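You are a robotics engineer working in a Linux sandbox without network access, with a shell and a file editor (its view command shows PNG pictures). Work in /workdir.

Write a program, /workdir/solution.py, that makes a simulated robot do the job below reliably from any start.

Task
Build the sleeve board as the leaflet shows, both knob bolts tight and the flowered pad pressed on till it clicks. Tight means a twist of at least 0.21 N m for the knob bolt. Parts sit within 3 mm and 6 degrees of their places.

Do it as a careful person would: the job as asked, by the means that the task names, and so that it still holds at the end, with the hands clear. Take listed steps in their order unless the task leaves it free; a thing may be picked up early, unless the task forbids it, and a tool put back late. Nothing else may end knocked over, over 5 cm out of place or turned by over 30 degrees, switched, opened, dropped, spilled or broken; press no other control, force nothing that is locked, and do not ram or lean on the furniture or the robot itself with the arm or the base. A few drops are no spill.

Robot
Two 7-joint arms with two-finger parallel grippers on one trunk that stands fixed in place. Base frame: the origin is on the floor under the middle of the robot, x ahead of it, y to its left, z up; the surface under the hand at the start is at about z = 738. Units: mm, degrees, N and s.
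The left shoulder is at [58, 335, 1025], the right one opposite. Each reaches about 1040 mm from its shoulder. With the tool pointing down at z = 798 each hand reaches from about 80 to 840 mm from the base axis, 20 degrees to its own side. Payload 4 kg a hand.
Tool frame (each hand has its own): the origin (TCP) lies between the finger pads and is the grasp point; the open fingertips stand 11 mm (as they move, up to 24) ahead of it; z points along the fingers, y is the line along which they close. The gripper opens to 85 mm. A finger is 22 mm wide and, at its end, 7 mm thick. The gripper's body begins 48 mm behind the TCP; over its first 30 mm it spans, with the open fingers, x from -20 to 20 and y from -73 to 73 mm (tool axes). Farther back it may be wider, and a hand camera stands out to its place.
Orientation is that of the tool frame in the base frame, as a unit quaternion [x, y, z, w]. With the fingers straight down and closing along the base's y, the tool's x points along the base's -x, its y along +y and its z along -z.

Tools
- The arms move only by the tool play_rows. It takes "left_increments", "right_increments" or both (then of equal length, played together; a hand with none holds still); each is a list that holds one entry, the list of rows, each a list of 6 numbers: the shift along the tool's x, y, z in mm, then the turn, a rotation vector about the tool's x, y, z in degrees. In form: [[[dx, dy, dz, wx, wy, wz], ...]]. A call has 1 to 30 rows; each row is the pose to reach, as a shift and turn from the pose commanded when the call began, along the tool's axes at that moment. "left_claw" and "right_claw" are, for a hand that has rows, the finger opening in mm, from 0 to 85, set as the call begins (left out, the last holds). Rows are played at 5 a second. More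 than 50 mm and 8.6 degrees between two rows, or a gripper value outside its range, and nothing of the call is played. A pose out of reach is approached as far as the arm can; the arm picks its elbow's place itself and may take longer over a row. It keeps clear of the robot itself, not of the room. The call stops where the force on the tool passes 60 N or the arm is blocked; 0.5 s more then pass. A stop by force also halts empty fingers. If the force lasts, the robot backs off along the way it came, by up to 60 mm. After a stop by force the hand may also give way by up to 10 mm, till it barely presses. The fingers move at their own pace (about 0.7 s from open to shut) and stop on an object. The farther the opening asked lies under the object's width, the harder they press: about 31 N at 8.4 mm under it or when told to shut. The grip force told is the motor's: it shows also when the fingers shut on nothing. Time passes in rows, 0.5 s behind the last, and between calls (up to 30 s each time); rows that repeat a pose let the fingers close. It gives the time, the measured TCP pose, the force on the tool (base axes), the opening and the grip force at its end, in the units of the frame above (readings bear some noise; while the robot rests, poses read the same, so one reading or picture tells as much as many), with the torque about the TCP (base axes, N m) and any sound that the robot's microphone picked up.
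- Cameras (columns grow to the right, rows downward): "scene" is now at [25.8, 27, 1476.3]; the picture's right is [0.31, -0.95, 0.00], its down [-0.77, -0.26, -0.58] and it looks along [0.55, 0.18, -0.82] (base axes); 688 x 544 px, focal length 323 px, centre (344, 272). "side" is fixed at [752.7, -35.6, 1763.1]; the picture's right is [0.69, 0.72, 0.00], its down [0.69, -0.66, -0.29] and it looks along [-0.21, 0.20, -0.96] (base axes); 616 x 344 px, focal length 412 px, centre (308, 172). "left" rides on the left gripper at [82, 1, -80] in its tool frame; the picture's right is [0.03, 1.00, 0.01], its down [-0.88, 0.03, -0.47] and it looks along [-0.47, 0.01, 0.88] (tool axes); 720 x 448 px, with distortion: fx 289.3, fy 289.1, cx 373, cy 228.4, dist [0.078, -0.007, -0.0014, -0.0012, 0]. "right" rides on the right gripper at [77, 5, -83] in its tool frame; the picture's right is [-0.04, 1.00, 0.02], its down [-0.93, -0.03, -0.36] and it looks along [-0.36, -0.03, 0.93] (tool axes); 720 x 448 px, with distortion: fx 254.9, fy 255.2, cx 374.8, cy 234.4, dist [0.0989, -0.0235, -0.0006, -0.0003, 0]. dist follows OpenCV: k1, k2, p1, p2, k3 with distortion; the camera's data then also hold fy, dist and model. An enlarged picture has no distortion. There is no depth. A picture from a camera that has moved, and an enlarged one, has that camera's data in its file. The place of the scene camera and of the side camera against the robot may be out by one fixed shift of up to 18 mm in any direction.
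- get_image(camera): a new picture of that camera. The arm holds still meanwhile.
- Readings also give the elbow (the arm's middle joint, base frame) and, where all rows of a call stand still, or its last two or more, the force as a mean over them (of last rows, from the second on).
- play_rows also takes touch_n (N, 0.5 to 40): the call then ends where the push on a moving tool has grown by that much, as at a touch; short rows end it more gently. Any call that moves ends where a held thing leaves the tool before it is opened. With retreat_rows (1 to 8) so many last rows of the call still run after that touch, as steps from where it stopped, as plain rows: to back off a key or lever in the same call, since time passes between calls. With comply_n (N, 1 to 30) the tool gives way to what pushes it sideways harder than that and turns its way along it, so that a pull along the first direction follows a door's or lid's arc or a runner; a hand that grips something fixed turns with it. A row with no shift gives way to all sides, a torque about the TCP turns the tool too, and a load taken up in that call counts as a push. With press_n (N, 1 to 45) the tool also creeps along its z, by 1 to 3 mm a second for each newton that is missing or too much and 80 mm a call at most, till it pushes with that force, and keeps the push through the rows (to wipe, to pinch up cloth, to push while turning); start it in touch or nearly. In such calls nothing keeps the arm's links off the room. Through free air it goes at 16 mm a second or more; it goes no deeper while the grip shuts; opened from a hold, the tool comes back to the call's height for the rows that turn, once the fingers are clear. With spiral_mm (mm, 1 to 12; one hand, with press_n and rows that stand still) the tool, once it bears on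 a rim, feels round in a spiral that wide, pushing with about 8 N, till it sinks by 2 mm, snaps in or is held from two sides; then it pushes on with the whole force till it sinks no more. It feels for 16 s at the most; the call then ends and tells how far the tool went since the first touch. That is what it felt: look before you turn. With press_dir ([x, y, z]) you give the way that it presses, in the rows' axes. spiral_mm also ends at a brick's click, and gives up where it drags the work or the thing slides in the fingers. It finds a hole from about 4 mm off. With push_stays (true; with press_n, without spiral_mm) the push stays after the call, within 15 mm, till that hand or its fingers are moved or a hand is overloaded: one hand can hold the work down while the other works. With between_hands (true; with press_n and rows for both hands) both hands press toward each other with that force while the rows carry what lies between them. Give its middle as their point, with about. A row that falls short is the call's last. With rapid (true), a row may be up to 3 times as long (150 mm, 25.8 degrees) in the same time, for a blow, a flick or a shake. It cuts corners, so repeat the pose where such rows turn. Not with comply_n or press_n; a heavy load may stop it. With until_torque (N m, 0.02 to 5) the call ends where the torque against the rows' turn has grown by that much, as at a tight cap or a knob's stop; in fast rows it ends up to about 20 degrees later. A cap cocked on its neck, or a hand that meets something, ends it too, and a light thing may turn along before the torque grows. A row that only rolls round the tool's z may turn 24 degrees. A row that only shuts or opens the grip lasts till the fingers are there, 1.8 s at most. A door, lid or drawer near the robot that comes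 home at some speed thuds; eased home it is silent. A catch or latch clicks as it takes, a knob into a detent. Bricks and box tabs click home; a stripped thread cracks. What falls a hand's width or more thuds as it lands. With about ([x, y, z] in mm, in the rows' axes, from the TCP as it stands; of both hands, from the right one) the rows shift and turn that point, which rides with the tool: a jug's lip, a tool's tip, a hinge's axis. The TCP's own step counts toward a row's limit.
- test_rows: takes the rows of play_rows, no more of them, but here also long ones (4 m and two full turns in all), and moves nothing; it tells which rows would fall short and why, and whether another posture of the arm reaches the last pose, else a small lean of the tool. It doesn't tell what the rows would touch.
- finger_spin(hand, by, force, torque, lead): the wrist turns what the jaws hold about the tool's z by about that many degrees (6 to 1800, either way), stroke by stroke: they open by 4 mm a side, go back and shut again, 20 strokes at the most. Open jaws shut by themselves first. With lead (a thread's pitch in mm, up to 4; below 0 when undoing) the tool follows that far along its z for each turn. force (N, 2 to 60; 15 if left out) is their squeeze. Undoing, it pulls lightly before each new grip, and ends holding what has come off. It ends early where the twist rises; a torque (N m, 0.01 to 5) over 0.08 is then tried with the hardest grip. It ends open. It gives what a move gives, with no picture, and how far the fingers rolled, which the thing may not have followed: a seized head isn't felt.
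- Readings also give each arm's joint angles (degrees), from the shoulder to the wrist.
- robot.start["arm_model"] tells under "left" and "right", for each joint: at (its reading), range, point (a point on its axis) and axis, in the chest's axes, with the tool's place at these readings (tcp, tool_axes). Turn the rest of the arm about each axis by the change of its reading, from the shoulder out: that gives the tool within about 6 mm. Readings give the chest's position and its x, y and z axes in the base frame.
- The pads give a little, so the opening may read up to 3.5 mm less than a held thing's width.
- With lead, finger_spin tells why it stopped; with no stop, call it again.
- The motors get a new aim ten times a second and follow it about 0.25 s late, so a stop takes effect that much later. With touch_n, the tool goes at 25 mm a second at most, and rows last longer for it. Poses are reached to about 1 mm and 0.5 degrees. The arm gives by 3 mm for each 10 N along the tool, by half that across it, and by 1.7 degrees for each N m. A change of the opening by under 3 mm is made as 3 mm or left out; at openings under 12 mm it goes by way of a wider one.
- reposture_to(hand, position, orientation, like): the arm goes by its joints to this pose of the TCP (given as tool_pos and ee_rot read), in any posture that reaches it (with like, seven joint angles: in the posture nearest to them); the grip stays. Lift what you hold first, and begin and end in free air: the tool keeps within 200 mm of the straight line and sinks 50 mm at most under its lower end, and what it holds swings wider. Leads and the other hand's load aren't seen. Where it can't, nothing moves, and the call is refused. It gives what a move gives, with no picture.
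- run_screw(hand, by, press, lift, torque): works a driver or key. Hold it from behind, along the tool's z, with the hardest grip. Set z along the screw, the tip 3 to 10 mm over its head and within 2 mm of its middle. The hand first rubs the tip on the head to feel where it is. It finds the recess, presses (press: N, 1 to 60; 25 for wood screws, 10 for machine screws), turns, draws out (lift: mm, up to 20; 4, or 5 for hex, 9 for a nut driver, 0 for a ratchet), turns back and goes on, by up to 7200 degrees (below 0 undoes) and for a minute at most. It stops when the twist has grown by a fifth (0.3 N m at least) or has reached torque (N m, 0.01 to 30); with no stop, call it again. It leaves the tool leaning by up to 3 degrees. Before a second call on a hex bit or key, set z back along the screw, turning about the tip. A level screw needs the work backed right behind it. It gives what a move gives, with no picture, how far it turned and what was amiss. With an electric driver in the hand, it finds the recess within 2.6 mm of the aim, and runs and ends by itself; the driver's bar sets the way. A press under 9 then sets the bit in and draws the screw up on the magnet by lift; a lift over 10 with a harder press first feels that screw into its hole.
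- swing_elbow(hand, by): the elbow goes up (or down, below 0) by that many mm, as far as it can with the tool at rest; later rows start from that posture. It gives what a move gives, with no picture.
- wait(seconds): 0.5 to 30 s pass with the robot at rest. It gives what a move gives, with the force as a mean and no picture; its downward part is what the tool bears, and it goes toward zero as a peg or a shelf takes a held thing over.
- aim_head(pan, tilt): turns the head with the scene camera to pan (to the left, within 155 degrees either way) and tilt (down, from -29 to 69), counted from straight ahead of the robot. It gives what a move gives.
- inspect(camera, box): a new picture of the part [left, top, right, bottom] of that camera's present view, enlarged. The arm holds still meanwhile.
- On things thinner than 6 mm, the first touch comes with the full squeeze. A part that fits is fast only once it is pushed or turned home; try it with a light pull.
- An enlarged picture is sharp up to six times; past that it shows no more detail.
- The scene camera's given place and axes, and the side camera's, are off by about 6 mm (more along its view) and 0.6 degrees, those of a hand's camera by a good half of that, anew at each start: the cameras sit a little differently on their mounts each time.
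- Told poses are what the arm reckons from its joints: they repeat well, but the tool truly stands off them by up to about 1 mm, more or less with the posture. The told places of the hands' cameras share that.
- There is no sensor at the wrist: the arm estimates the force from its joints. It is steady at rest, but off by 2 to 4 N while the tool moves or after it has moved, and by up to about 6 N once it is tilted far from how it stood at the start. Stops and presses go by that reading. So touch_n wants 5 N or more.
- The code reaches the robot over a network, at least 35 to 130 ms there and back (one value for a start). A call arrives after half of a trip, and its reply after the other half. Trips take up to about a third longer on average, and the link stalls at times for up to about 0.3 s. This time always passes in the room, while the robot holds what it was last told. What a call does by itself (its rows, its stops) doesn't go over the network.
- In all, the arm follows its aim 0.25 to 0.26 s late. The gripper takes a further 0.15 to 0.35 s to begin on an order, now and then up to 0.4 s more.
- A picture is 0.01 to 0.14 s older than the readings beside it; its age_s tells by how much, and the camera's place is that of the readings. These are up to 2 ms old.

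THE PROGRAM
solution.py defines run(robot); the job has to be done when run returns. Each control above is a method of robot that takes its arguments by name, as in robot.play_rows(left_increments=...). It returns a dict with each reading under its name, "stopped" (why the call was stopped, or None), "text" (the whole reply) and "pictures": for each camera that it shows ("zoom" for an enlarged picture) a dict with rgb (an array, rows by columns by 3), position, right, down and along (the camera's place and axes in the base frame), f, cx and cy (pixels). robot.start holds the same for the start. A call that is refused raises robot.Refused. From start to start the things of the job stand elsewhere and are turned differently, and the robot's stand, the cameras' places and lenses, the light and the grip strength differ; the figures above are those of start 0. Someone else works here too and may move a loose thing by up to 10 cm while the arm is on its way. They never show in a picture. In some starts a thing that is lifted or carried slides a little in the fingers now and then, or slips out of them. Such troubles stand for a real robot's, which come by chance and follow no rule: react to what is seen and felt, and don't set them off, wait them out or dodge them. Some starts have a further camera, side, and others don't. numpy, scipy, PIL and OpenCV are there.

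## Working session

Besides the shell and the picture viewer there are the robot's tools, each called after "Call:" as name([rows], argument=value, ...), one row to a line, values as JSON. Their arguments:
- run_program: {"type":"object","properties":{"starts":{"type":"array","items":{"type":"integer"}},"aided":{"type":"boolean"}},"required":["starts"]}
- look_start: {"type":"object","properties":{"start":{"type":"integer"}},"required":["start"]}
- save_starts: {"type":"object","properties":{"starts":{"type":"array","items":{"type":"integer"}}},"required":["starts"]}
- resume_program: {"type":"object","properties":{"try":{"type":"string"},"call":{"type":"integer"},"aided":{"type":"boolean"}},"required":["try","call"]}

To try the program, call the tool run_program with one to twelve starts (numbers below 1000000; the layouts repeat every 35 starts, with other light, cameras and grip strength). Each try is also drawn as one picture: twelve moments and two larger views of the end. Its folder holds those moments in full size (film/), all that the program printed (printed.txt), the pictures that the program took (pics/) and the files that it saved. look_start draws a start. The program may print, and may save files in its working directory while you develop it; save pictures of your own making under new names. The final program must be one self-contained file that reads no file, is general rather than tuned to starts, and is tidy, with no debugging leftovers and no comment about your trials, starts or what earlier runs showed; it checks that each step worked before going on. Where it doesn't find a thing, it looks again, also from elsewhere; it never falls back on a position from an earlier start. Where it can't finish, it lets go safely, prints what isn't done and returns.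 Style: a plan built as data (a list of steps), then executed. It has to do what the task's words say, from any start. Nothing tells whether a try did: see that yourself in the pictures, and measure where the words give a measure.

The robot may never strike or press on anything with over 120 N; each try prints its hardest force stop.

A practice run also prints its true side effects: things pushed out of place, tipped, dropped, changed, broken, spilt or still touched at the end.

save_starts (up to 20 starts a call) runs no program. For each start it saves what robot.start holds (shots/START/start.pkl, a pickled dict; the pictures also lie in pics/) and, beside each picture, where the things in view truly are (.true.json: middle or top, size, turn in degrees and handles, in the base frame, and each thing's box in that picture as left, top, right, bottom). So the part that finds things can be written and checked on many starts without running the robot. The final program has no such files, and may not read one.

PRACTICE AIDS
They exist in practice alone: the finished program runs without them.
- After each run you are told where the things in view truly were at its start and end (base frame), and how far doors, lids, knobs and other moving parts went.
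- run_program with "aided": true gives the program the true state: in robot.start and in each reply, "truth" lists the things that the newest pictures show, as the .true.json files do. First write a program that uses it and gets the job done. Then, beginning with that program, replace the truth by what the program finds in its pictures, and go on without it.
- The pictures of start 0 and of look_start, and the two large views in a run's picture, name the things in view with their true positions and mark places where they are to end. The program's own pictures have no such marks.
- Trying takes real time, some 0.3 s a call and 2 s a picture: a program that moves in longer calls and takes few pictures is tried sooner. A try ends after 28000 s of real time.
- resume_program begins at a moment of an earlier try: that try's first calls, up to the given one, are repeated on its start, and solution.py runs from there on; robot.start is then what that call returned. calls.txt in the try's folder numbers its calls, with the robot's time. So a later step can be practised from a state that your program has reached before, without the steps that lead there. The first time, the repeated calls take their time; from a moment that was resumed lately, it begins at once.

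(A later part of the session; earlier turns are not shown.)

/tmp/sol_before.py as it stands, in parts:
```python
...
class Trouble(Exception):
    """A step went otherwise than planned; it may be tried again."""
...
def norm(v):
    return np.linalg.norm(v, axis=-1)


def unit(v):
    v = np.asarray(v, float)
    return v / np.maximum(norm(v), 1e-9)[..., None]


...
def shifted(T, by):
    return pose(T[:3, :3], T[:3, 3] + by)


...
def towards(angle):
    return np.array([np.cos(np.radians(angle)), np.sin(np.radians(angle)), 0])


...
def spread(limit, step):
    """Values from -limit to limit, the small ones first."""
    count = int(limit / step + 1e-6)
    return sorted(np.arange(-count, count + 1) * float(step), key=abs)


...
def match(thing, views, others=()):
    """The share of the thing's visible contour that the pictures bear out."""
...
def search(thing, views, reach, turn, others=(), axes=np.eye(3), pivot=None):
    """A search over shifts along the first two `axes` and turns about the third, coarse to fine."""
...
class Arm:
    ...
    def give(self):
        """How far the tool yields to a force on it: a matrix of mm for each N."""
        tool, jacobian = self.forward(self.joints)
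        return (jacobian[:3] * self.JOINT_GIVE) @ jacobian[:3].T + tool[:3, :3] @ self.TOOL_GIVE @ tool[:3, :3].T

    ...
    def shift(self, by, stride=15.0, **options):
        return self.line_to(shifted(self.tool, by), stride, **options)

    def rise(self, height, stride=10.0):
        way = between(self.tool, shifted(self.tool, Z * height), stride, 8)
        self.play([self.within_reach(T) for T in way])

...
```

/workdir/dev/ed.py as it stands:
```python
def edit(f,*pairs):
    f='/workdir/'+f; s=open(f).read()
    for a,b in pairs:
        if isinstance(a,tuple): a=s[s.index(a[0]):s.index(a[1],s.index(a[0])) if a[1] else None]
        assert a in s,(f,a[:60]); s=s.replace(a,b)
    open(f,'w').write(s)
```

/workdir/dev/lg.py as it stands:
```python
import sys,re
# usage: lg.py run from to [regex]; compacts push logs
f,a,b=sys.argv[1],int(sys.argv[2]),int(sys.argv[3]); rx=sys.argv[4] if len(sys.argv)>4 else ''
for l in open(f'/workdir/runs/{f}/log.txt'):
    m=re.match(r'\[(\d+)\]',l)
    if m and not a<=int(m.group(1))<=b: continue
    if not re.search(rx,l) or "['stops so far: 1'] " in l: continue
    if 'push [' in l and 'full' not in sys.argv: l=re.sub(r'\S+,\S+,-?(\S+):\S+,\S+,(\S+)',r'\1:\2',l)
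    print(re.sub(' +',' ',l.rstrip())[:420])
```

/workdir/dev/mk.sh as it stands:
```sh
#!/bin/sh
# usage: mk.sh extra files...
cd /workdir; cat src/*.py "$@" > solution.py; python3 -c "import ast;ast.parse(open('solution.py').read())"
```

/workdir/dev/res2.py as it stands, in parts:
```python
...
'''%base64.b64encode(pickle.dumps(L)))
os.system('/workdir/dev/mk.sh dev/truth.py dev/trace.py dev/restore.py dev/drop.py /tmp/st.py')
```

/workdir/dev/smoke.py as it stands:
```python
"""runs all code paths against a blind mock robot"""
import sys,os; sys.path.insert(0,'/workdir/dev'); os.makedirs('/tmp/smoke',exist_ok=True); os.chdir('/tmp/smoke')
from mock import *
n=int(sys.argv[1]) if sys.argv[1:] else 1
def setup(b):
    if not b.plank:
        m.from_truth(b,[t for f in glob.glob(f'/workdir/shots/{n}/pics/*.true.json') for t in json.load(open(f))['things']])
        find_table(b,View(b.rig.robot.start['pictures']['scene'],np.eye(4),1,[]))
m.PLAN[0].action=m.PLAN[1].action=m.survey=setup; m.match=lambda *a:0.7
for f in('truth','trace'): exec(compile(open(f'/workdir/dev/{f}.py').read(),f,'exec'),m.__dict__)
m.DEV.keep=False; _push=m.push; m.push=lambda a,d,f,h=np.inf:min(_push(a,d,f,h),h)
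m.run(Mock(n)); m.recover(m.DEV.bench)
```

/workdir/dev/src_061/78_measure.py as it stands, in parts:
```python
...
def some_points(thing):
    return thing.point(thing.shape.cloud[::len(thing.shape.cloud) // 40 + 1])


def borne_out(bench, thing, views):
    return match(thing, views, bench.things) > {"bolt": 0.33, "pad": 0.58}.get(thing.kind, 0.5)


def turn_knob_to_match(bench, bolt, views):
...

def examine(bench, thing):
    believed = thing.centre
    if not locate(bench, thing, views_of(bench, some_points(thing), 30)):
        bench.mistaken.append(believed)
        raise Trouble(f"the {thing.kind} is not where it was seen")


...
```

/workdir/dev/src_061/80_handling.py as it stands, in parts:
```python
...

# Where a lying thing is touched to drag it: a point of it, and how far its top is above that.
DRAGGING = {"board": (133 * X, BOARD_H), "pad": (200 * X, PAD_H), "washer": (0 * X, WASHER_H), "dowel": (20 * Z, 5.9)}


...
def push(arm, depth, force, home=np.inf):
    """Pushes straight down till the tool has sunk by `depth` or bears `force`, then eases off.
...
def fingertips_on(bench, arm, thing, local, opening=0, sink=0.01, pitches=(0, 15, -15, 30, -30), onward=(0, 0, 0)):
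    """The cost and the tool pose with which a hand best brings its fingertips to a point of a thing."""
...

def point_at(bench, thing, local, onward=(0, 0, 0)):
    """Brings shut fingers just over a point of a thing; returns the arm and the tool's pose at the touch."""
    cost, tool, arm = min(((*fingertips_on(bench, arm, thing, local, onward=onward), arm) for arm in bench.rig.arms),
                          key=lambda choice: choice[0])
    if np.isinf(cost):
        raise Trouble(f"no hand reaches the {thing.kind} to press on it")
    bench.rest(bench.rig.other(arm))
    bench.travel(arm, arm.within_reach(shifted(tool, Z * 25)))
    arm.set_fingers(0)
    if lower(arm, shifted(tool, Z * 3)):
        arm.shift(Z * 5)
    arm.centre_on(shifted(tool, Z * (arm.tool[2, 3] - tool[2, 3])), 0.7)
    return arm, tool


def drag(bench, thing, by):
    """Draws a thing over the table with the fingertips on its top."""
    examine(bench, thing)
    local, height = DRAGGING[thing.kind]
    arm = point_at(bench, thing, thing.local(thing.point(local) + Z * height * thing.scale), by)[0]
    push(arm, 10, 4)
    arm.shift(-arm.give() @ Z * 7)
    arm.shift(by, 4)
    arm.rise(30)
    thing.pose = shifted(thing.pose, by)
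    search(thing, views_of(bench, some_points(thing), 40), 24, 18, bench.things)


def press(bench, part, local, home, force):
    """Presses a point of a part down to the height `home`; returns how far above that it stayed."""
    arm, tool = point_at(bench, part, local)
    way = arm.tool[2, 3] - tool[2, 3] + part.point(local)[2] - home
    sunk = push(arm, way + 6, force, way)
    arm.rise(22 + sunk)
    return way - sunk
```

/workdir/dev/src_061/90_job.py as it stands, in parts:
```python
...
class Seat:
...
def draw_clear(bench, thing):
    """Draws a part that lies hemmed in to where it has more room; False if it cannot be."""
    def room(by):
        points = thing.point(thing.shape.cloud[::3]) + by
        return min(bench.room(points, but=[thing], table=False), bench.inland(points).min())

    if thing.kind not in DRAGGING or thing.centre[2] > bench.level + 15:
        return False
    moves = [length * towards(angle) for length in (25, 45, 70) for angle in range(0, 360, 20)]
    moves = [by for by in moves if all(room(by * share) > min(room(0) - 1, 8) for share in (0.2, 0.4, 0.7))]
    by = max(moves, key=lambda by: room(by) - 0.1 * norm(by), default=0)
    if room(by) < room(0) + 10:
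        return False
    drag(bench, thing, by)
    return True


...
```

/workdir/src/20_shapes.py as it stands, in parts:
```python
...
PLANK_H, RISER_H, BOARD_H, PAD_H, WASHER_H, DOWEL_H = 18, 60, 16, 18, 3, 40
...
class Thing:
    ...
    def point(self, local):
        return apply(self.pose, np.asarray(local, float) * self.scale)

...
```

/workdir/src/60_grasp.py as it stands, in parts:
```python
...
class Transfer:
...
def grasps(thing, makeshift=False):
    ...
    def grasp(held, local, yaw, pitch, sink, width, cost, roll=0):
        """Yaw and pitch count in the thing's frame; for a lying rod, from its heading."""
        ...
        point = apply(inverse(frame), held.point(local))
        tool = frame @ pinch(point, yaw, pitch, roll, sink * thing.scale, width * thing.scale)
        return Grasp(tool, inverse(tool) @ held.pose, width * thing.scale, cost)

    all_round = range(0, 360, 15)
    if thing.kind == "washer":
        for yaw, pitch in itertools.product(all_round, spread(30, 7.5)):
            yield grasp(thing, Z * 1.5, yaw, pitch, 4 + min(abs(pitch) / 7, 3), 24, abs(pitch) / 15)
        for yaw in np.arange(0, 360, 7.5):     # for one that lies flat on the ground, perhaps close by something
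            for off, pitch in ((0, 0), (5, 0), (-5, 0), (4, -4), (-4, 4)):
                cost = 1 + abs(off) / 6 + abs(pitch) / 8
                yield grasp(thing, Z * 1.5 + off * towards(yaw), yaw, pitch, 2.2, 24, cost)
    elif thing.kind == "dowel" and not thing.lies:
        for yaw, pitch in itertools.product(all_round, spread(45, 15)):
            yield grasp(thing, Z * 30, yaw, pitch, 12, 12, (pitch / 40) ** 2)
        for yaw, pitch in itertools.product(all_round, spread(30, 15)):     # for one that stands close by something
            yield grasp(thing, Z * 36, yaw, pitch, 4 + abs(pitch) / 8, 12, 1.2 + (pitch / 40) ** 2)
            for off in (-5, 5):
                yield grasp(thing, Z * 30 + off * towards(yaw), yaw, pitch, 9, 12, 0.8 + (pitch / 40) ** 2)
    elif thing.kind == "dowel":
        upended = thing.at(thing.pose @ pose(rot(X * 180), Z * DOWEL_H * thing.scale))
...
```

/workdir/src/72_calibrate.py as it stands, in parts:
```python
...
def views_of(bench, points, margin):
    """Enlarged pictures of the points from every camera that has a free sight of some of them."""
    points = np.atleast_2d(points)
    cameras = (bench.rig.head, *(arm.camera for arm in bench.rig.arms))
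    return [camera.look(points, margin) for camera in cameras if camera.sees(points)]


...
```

```bash
cd /workdir; sed -n 55,230p src/72_calibrate.py
```

```text
def overview(bench, with_hands=True):
    """Sharp views of the whole table, with the arms out of the way."""
    rig = bench.rig
    for arm in rig.arms:
        bench.rest(arm)
    find_table(bench, rig.head.look())
    spots = raster(30, bench.level)
    table = spots[bench.inland(spots) > 0]
    views = [rig.head.mosaic(table)]
    find_table(bench, views[0])
    for arm in rig.arms if with_hands else ():
        arm.set_fingers(85)
        views.append(arm.camera.mosaic(box((260, 900), (-520 * arm.side, 420 * arm.side), [bench.level]), (2, 2)))
    return views


def closer_looks(bench, point, distance):
    """Takes the nearer hand's camera to two sides of a point, and yields it there."""
    arm = bench.rig.nearest(point)
    bench.rest(bench.rig.other(arm))
    for turns in ((-35, -10, -70), (35, 10, 70)):
        if any(go_looking(bench, arm, point, (turn, 35, distance, -0.38 * distance * np.sign(turn))) for turn in turns):
            yield arm.camera


def resolve(bench, doubtful):
    """Looks at doubtful things from near by, and adds those that are really there."""
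    for thing in doubtful:
        if thing.kind in lacking(bench):
            points = some_points(thing)
            views = [camera.look(points, 35) for camera in closer_looks(bench, thing.centre, 220)]
            if views and bench.rig.head.sees(points):
                views.append(bench.rig.head.look(points, 35))
            if len(views) > 1 and locate(bench, thing, views) and bench.room(thing.centre[None], table=False) > -0.5:
                bench.things.append(thing)


def relocate_work(bench, view):
    """Finds the plank again with all that sits on it; False if it is not to be seen."""
    deck, others, before = bench.deck, bench.besides(*bench.built), bench.deck.pose
    best = 0.5, before
    for guess in itertools.chain([before], *flat_guesses(bench, deck.kind, view, others, before[2, 3] - bench.level)):
        if best[0] < 0.78 and guess[:3, 0] @ before[:3, 0] > 0:     # its two ends may look alike
            bench.move_work(deck, guess)
            copy = deck.at(guess)
            search(copy, [view], 8, 3, bench.besides(deck))
            bench.move_work(deck, copy.pose)
            fit([Body(bench.built, (5, 5, 0), (0, 0, 2))], [view], others, (3, 2, 1, 0.5), slack=0)
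            quality = np.mean([match(part, [view], bench.things) for part in (bench.plank, deck)])
            best = max(best, (quality, deck.pose), key=lambda entry: entry[0])
    bench.move_work(deck, best[1])
    return best[0] > 0.5


def survey(bench):
    """Finds all loose things anew, looking from nearer by for those that do not show at once."""
    views = overview(bench)
    bench.things = bench.built + bench.loose("leaflet")
    in_sight = relocate_work(bench, views[0])
    doubtful = take_stock(bench, views)
    if not in_sight:     # a dropped part, known only now, may cover it
        follow_work(bench, views_of(bench, some_points(bench.plank), 60))
    resolve(bench, doubtful)
    for region in box((450, 720), (-330, -30, 270, 500), [bench.level]):
        if set(lacking(bench)) - {"stand"} and bench.inland(region) > -60:
            area = region + box((-150, 150), (-150, 150), [0])
            views = [camera.mosaic(area, (2, 2)) for camera in closer_looks(bench, region, 290)]
            resolve(bench, take_stock(bench, views, trusting=False)[:2] if views else [])


# ---------------------------------------------------------------- measuring the cameras' true places

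CALIBRATION_VIEWS = ((-5, 25, 380, 0), (-100, 10, 220, 40), (-60, -15, 260, -110), (-30, 20, 230, 130),
                     (10, 25, 230, -130), (35, -10, 260, 110), (65, 25, 210, 0), (100, -5, 230, -40))


def calibrate_hand(bench, arm, sized):
    """Looks at a part from several sides; that gives its place and the camera's seat, and also
    the kit's scale and the table's height, unless they are known (`sized`).

    Returns the part as first believed and as measured.
    """
    def lookouts(thing, spot):
        return sum(lookout(bench, arm, thing.point(spot), *view_from) is not None for view_from in CALIBRATION_VIEWS)

    spots = {"plank": (60, 0, PLANK_H), "stand": (0, 0, 30), "board": (60, 0, BOARD_H)}
    rough = max(bench.loose(*spots), key=lambda thing: lookouts(thing, spots[thing.kind]) + (thing.kind == "plank")
                - norm(thing.point(spots[thing.kind]) - arm.shoulder) / 200)
    thing, spot, others = rough.at(rough.pose), np.array(spots[rough.kind]), bench.besides(rough)
    arm.camera.correction = np.eye(4)
    sightings = {}
    for view_from in CALIBRATION_VIEWS:
        if go_looking(bench, arm, thing.point(spot), view_from):
            view = arm.camera.look(thing.point(spot), 100 if sightings else 190)
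            copy = register(thing, view, 24 if sightings else 64, others * bool(sightings))
            if match(copy, [view]) > 0.6:
                thing = thing if sightings else copy
                sightings[view] = apply(inverse(view.pose), copy.point(spot)) / copy.scale
    while True:
        if len(sightings) < 4:
            raise Trouble(f"the {arm.name} camera does not find the {thing.kind}")
        views = list(sightings)
        rows = np.vstack([np.c_[view.told[:3, :3], view.told[:3, :3] @ sightings[view], -np.eye(3)] for view in views])
        eyes = np.ravel([-view.told[:3, 3] for view in views])
        trust = np.array([0.15, 0.15, 0.15, 2000 * sized, 0, 0, 3 * sized])
        expected = 0, 0, 0, bench.scale, 0, 0, bench.level + spot[2] * bench.scale
        answer = np.linalg.lstsq(np.vstack([rows, np.diag(trust)]), np.r_[eyes, trust * expected], rcond=None)[0]
        misses = norm((rows @ answer - eyes).reshape(-1, 3))
        if misses.max() < 5:
            break
        del sightings[views[misses.argmax()]]
    thing.scale = answer[3]
    thing.pose = flat(*answer[4:], heading(thing.pose[:3, 0])) @ pose(p=-spot * thing.scale)
    for view in views:
        view.pose = view.told @ pose(p=answer[:3])
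    fit([Body([thing], (5, 5, 0.2 if sized else 5), (0, 0, 1))], views, (), (3.5, 2.5, 1.5, 1, 0.6, 0.4, 0.3),
        scale=0.0005 if sized else 0.02, mount=(5, 0.4))
    if match(thing, views) < 0.6:
        raise Trouble(f"the pictures of the {thing.kind} disagree")
    seats = [inverse(view.told) @ view.pose for view in views]
    arm.camera.correction = pose(rot(np.mean([rotvec(T) for T in seats], axis=0)), np.mean(seats, axis=0)[:3, 3])
    if not sized:
        bench.level, bench.scale = thing.pose[2, 3], thing.scale
    bench.rest(arm)
    return rough, thing


def calibrate_head(bench, view, measured):
    """Finds the scene camera's true place from the parts that the hands' cameras have measured."""
    rough, exact = next(iter(measured.items()))
    before, growth = inverse(flat(*rough.pose[:3, 3], heading(rough.pose[:3, 0]))), exact.scale / rough.scale

    def corrected(T):
        return exact.pose @ pose((before @ T)[:3, :3], (before @ T)[:3, 3] * growth)

    view.pose, bodies = corrected(view.pose), []
    for thing in bench.loose(*LARGE):
        T = measured[thing].pose if thing in measured else corrected(thing.pose)
        thing.pose, thing.scale = flat(*T[:2, 3], bench.level, heading(T[:3, 0])), bench.scale
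        bodies.append(Body([thing], (0.05, 0.05, 0.05), (0, 0, 0.02)) if thing in measured
                      else Body([thing], (5, 5, 0.05), (0, 0, 1)))
    fit(bodies, [view], (), (5, 4, 3, 2, 1, 0.6, 0.4), mount=(10, 0.7))
    if np.mean([match(thing, [view]) for thing in bench.loose(*LARGE)]) < 0.6:
        raise Trouble("the scene camera's picture disagrees with those of the hands")
    bench.rig.head.correction = inverse(view.told) @ view.pose


def find_roughly(bench, view):
    """Finds the large parts and the leaflet while the kit's size is not yet known; returns the plank."""
    bench.things, bench.plank = [], None
    for _ in range(2):
        for kind in lacking(bench, LARGE):
            add_likeliest(bench, lying_flat(bench, kind, [view], unsized=not bench.loose(*LARGE)))
            bench.scale = next((thing.scale for thing in bench.loose(*LARGE)), bench.scale)
        find_leaflet(bench, view)
    if not bench.loose("plank"):
        raise Trouble("the plank is not to be seen")
    return bench.loose("plank")[0]


def get_bearings(bench):
    """Finds the table and the large parts, and measures them and the cameras against each other."""
    rig = bench.rig
    rig.head.correction = np.eye(4)
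    rig.face_table()
    view = overview(bench, with_hands=False)[0]
    plank = find_roughly(bench, view)
    first, measured = rig.nearest(plank.point(X * 60)), {}
    for arm in (first, rig.other(first)):
        measured.setdefault(*calibrate_hand(bench, arm, sized=bool(measured)))
    calibrate_head(bench, view, measured)
    find_table(bench, view)
    find_leaflet(bench, view)
    bench.plank = plank
```

```bash
cd /workdir; grep -m2 "locate *washer" runs/062_start250/log.txt | cat -A | cut -c1-150; python3 - <<'E'
import glob,re,collections
import numpy as np
for what in ('locate','measure_seated','measure_grip'):
  for kind in ('washer','dowel'):
    L=[]
    for f in sorted(glob.glob('/workdir/runs/0[3-6]*/log.txt')):
        for l in open(f):
            m=re.match(r'\[(\d+)\]\s+'+what+r'\s+'+kind+r'(.*)t([\d.]+)\s+m(\d[\d. ]+)$',l.strip())
            if m: L.append((float(m[4].split()[0]),f.split('/')[-2],m[1],re.sub(' +',' ',m[2]),m[3],m[4]))
    print(what,kind,np.histogram([x[0] for x in L],[0,.4,.45,.5,.55,.6,.65,.7,.75,.8,1.01])[0])
    if kind=='washer':
        for x in sorted(L):
            if .535<x[0]<.7: print('   ',*x[1:])
E
```

```text
[8]   locate washer[581.6 -14.6 749.1] y9.2 t0.0  m0.84 0.92 0.73 0.85$
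[46]   locate washer[539.6 223.3 762.5] y154.5 t18.5  m0.44 0.37 0.51 0.43$
locate washer [ 10   4  12   9   2   1   3   5   6 196]
    062_start250 115 [540. 223.9 761. ] y147.1  17.7 0.56 0.58 0.50 0.57
    059_start229 465 [ 572.3 -339.5 773.2] y4.8  0.0 0.58 0.88 0.89 0.27
    061_start237 406 [ 487.6 -138.4 776.6] y4.0  0.0 0.62 0.79 0.90 0.19
    058_start219 482 [ 481.3 -185.5 778.2] y-3.6  0.0 0.66 0.76 0.93 0.23
    031_start190 499 [ 465.9 -327.3 790.3] y2.3  0.0 0.69 0.73 0.21 0.92
    061_start250 850 [581.7 -14.7 749. ] y-8.2  0.0 0.69 0.95 0.30 0.88
locate dowel [  7   1   0   0   1   2   2   1   3 260]
measure_seated washer [  2   0   0   0   1   0   0   0   0 193]
    059_start223 622 [513.8 140.9 827.8] y25.4  0.0 0.59 0.12 0.85
measure_seated dowel [  0   0   0   1   0   1   1   3   4 289]
measure_grip washer [  0   0   0   0   0   0   0   0   4 236]
measure_grip dowel [  0   0   0   0   0   1   3   9  16 451]
```

```bash
cd /workdir; cat > /tmp/e.py <<'E'
import sys; sys.path.insert(0,'/workdir/dev')
from ed import edit
edit('src/60_grasp.py',
('''        for yaw in np.arange(0, 360, 7.5):     # for one that lies flat on the ground, perhaps close by something
            for off, pitch in ((0, 0), (5, 0), (-5, 0), (4, -4), (-4, 4)):
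                cost = 1 + abs(off) / 6 + abs(pitch) / 8
                yield grasp(thing, Z * 1.5 + off * towards(yaw), yaw, pitch, 2.2, 24, cost)
''','''        for yaw, off in itertools.product(np.arange(0, 360, 7.5), spread(5, 5)):     # for one flat on the ground
            yield grasp(thing, Z * 1.5 + off * towards(yaw), yaw, 0, 2.2, 24, 1 + abs(off) / 6)
'''))
edit('src/78_measure.py',
('''def borne_out(bench, thing, views):
''','''def borne_out(bench, thing, views):
    if thing.kind == "washer" and not any(match(thing, [view], bench.things) > 0.7 for view in views):
        return False     # a printed flower looks somewhat like one
'''))
edit('src/80_handling.py',
('''# Where a lying thing is touched to drag it: a point of it, and how far its top is above that.
DRAGGING = {"board": (133 * X, BOARD_H), "pad": (200 * X, PAD_H), "washer": (0 * X, WASHER_H), "dowel": (20 * Z, 5.9)}
''','''# Where a lying thing is touched to drag it: a point of it, how far above that and how far ahead of it.
DRAGGING = {"board": (133 * X, BOARD_H, 0), "pad": (200 * X, PAD_H, 0), "washer": (0 * X, WASHER_H, 6),
            "dowel": (20 * Z, 5.9, 0)}
'''),
('''def point_at(bench, thing, local, onward=(0, 0, 0)):
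    """Brings shut fingers just over a point of a thing; returns the arm and the tool's pose at the touch."""
    cost, tool, arm = min(((*fingertips_on(bench, arm, thing, local, onward=onward), arm) for arm in bench.rig.arms),
                          key=lambda choice: choice[0])
    if np.isinf(cost):
        raise Trouble(f"no hand reaches the {thing.kind} to press on it")
''','''def point_at(bench, thing, local, **how):
    """Brings shut fingers just over a point of a thing; returns the arm, if any can, and its pose at the touch."""
    cost, tool, arm = min(((*fingertips_on(bench, arm, thing, local, **how), arm) for arm in bench.rig.arms),
                          key=lambda choice: choice[0])
    if np.isinf(cost):
        return None, None
'''),
('''def drag(bench, thing, by):
    """Draws a thing over the table with the fingertips on its top."""
    examine(bench, thing)
    local, height = DRAGGING[thing.kind]
    arm = point_at(bench, thing, thing.local(thing.point(local) + Z * height * thing.scale), by)[0]
    push(arm, 10, 4)
    arm.shift(-arm.give() @ Z * 7)
    arm.shift(by, 4)
    arm.rise(30)
    thing.pose = shifted(thing.pose, by)
    search(thing, views_of(bench, some_points(thing), 40), 24, 18, bench.things)
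''','''def drag(bench, thing, by):
    """Draws a thing over the table with the fingertips on its top; False if they have no room for that."""
    local, above, ahead = DRAGGING[thing.kind]
    spot = thing.point(local) + Z * (above * thing.scale + 2) + unit(by) * ahead
    arm = point_at(bench, thing, thing.local(spot), sink=2, pitches=(5, -5, *spread(30, 15)), onward=by)[0]
    if not arm:
        return False
    push(arm, 10, 4)
    arm.shift(-arm.give() @ Z * 7)
    arm.shift(by, 4)
    arm.rise(30)
    thing.pose = shifted(thing.pose, by)
    search(thing, views_of(bench, some_points(thing), 40), 24, 18, bench.things)
    return True
'''),
('''    arm, tool = point_at(bench, part, local)
''','''    arm, tool = point_at(bench, part, local)
    if not arm:
        raise Trouble(f"no hand reaches the {part.kind} to press on it")
'''))
edit('src/90_job.py',
('''    moves = [length * towards(angle) for length in (25, 45, 70) for angle in range(0, 360, 20)]
    moves = [by for by in moves if all(room(by * share) > min(room(0) - 1, 8) for share in (0.2, 0.4, 0.7))]
    by = max(moves, key=lambda by: room(by) - 0.1 * norm(by), default=0)
    if room(by) < room(0) + 10:
        return False
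    drag(bench, thing, by)
    return True
''','''    examine(bench, thing)
    moves = [length * towards(angle) for length in (25, 45, 70) for angle in range(0, 360, 20)]
    moves = [by for by in moves if room(by) > room(0) + 10
             and all(room(by * share) > min(room(0) - 1, 8) for share in (0.2, 0.4, 0.7))]
    return any(drag(bench, thing, by) for by in sorted(moves, key=lambda by: 0.1 * norm(by) - room(by)))
'''))
E
python3 /tmp/e.py; awk 'length>120' src/*.py; grep -n "point_at\|drag\|borne_out" dev/trace.py dev/smoke.py; (time timeout 550 dev/py dev/hem2.py washer flat 08 24) > /tmp/h1.txt 2>&1 &
(time timeout 550 dev/py dev/hem2.py dowel lie 05 24) > /tmp/h2.txt 2>&1; wait; cat /tmp/h1.txt /tmp/h2.txt;  python3 dev/res2.py '061_start250/state1080*=execute(b,PLAN[9:])'
```

```text
dev/trace.py:62:    who=sys._getframe(3).f_code.co_name if who=='borne_out' else who*(who=='calibrate_hand')
058_start210 drag [-53.  23.   1.] 165 [('plank', 1)] 2
058_start213 STUCK [129.  63.   1.] 25 [('plank', 1)] 5
058_start215 drag [292.  63.   2.] 12 [('plank', 0)] 4
058_start219 drag [281. -64.   1.] 133 [('plank', 2)] 4
059_start224 STUCK [ 92. -62.   1.] 74 [('plank', 0), ('pad', 4)] 5
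059_start227 drag [133. -63.   1.] 23 [('plank', 0)] 3
059_start230 STUCK [265.  62.   1.] 84 [('plank', 0)] 1
059_start231 drag [-52. -12.   1.] 147 [('plank', 0)] 4
washer flat [0.62 0.67 0.88]

real	2m46.667s
user	2m45.090s
sys	0m0.132s
058_start210 drag [183. -65.   6.] -151 [('plank', 1)] 1
058_start211 drag [207. -61.   6.] -13 [('plank', 1)] 2
058_start213 drag [354. -32.   6.] -66 [('plank', 1)] 1
059_start222 STUCK [97. 67.  6.] -152 [('plank', 3)] 1
059_start227 drag [284. -66.   6.] 148 [('plank', 2), ('pad', 2)] 2
059_start229 drag [319.  65.   6.] 27 [('plank', 1)] 1
059_start230 drag [266.  69.   6.] -40 [('plank', 2)] 1
dowel lie [0.5  0.71 0.96]

real	2m16.487s
user	2m15.086s
sys	0m0.148s
061_start250 1080 execute(b,PLAN[9:])
```

Call:
resume_program(try="061_start250", call=1080)

```text
start 250: the program ran to its end; ended at 2800 s after 344 calls; force stops 0; side effects: none; picture: runs/063_start250/film.png
truly, at the start (base frame, mm): base plank middle [658.0, 72.0, 756.0], turned -100.0 degrees; riser block middle [759.0, 446.0, 777.0], turned 28.0 degrees; tapered board middle [798.0, 51.0, 759.0], turned 86.0 degrees; dowel middle [697.0, -128.0, 767.0], turned -172.0 degrees; dowel middle [610.0, -371.0, 767.0], turned -124.0 degrees; dowel middle [553.0, 79.0, 784.0], turned -62.0 degrees; dowel middle [552.0, 8.0, 784.0], turned -88.0 degrees; washer middle [637.0, -238.0, 790.0], turned 89.0 degrees; washer middle [622.0, -304.0, 790.0], turned 99.0 degrees; flowered pad middle [552.0, 118.0, 756.0], turned -94.0 degrees; knob bolt middle [469.0, -285.0, 757.0], turned 151.0 degrees; knob bolt middle [508.0, -115.0, 757.0], turned 66.0 degrees; hardware stand middle [630.0, -272.0, 771.0], turned -102.0 degrees
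truly, at the end (base frame, mm): base plank middle [659.0, 74.0, 756.0], turned -100.0 degrees; riser block middle [672.0, 154.0, 794.0], turned -100.0 degrees; tapered board middle [658.0, 74.0, 835.0], turned -100.0 degrees; dowel middle [679.0, 190.0, 817.0], turned -175.0 degrees; washer middle [684.0, 217.0, 841.0], turned -157.0 degrees; washer middle [674.0, 160.0, 841.0], turned 46.0 degrees; flowered pad middle [648.0, 16.0, 848.0], turned -100.0 degrees; knob bolt middle [684.0, 218.0, 806.0], turned -19.0 degrees; knob bolt middle [674.0, 160.0, 806.0], turned 42.0 degrees
execute(b,PLAN[9:])
```

```bash
cd /workdir; python3 dev/lg.py 063_start250 0 200 | cut -c1-170 | head -40; cp -r src dev/src_063; dev/mk.sh; timeout 560 python3 dev/smoke.py 1 | tail -3; grep -c CRASH /tmp/smoke/log.txt; dev/mk.sh dev/truth.py dev/trace.py
```

```text
[3] STEP 9 lay the second washer on its hole cpu 0
[8] locate washer[581.8 -14.9 749. ] y10.2 t0.0 m0.83 0.91 0.72 0.85
[8] nopick washer
[11] locate washer[581.9 -14.8 749. ] y4.8 t0.0 m0.84 0.91 0.74 0.87
[21] push [10 4] [ 0.8 -1.7 3.2] 0.8:4 3.2:2 3.6:2 3.7:4 4.0:6 4.1:11 4.0:6
[35] locate washer[564.2 -28.7 749.1] y-4.4 t0.0 m0.90 0.93 0.86 0.94
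[44] push [5 3] [ 0.1 0.8 -1.2] 1.1:-1 1.2:1 1.3:4 1.3:1
[46] picked washer left cost 1.7 lean 0 open 23.2 of 23.5 F 32.1
[51] measure_grip washer[672.9 158.9 867.3] y-4.4 t0.3 m0.88 0.88 0.98 0.56
[51] grip change [-0.14 0.32 0.01] [ 0.09 -0.15 0.16] plank [ 0.04 -0.11 0. ] open 23.2
[55] measure_grip washer[673. 159.3 853. ] y-4.5 t0.4 m0.89 0.92 0.93 0.74
[55] grip change [-0. -0.19 -0.06] [ 0.12 -0.62 0.02] plank [-0.01 -0.08 0. ] open 23.2
[60] push [4.56 5. ] [ 0.6 1.3 -0.7] 0.9:-1 2.4:-1 4.5:-2 4.2:-2
[65] measure_seated washer[672.6 159.3 841.1] y-4.5 t0.1 m0.90 0.88 0.87 0.95
[65] seated True [ 0.13 0.09 -0.03]
[65] STEP 10 put the first knob bolt in cpu 149
[72] locate bolt[ 468.7 -284.9 757.2] y-105.0 t82.2 m0.54 0.49 0.56 0.57
[78] picked bolt right cost 0.4 lean 40 open 28.9 of 28.4 F 32.3
[83] measure_grip bolt[682.4 216.8 918.4] y0.2 t0.6 m0.64 0.58 0.69
[83] grip change [-0.16 0.64 -0.27] [105.82 0.3 116.01] plank [-0.38 -0.22 0. ] open 28.9
[86] measure_grip bolt[682.2 216.8 902.1] y0.3 t0.0 m0.65 0.59 0.70
[86] grip change [ 1. -0.12 -0.64] [ 0.09 0.33 -0.11] plank [-0.04 -0.09 0. ] open 28.9
[91] push [5.13 9. ] [-0.9 -2.2 3.2] 1.7:3 3.1:2 5.3:3 5.0:3
[115] push [77.39 9. ] [-2. -2.4 2.9] 1.2:4 3.5:4 4.8:3 5.9:3 8.1:4 9.5:3 13.5:5 16.6:3 20.9:2 24.9:4 29.1:2 33.1:4 37.4:3 41.4:3 45.3:3 49.5:2 53.6:3 57.0:3 60.7:3 65.3:
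[119] measure_seated bolt[682.4 217.1 811.3] y9.1 t1.2 m0.82 0.72 0.91
[119] seated True [-1.32 -0.86 4.97]
[119] STEP 11 put the second knob bolt in cpu 157
[124] locate bolt[ 507.5 -115.4 757.3] y-60.7 t82.2 m0.70 0.62 0.66 0.81
[129] picked bolt right cost 0.2 lean 40 open 28.9 of 28.4 F 31.7
[136] measure_grip bolt[672.3 158.9 919.5] y59.9 t0.1 m0.64 0.78 0.62 0.58
[136] grip change [-0.76 0.38 -0.28] [ 94.91 0.23 105.98] plank [ 0.01 -0.21 0. ] open 28.9
[140] measure_grip bolt[672.8 158.6 902.1] y60.1 t0.3 m0.66 0.82 0.58 0.65
[140] grip change [ 0.15 -0.26 -0.23] [-0.04 0.06 -0.16] plank [ 0.22 -0.17 -0. ] open 28.9
[151] push [4.62 9. ] [ 0.9 -2.4 0.1] 1.5:0 2.7:-0 3.7:0 5.2:0 5.1:1
[175] push [76.8 9. ] [-0.8 -2.1 0.6] 1.1:2 2.8:1 4.2:2 6.2:1 7.6:2 9.0:1 13.3:2 17.4:0 20.8:2 25.3:2 28.5:1 32.4:2 36.2:-0 41.2:2 44.9:1 49.2:1 52.7:0 56.7:2 61.0:1 64.6
[180] measure_seated bolt[672.9 158.7 811.3] y58.2 t0.8 m0.83 0.86 0.69 0.96
[180] seated True [-0.58 1.31 4.94]
[180] STEP 12 tighten both knob bolts cpu 169
[192] measure_seated bolt[682.5 215.9 809.9] y7.7 t0.1 m0.72 0.49 0.86
[192] seated True [1.08 0.6 3.53]
lay the first washer on its hole: the washer is not where it was seen
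lay the first washer on its hole: the washer is not where it was seen
Not done: lay the first washer on its hole; lay the second washer on its hole; put the first knob bolt in; put the second knob bolt in; tighten both knob bolts; press the pad on till it clicks
0
```

```bash
cd /workdir; cat dev/smoke.py
```

```text
"""runs all code paths against a blind mock robot"""
import sys,os; sys.path.insert(0,'/workdir/dev'); os.makedirs('/tmp/smoke',exist_ok=True); os.chdir('/tmp/smoke')
from mock import *
n=int(sys.argv[1]) if sys.argv[1:] else 1
def setup(b):
    if not b.plank:
        m.from_truth(b,[t for f in glob.glob(f'/workdir/shots/{n}/pics/*.true.json') for t in json.load(open(f))['things']])
        find_table(b,View(b.rig.robot.start['pictures']['scene'],np.eye(4),1,[]))
m.PLAN[0].action=m.PLAN[1].action=m.survey=setup; m.match=lambda *a:0.7
for f in('truth','trace'): exec(compile(open(f'/workdir/dev/{f}.py').read(),f,'exec'),m.__dict__)
m.DEV.keep=False; _push=m.push; m.push=lambda a,d,f,h=np.inf:min(_push(a,d,f,h),h)
m.run(Mock(n)); m.recover(m.DEV.bench)
```

```bash
cd /workdir; sed -i 's/m.match=lambda \*a:0.7$/m.match=lambda *a:0.75/' dev/smoke.py; timeout 570 python3 dev/smoke.py 1 | tail -3; grep -c CRASH /tmp/smoke/log.txt; dev/mk.sh dev/truth.py dev/trace.py
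```

```text
The sleeve board is built.
0
```

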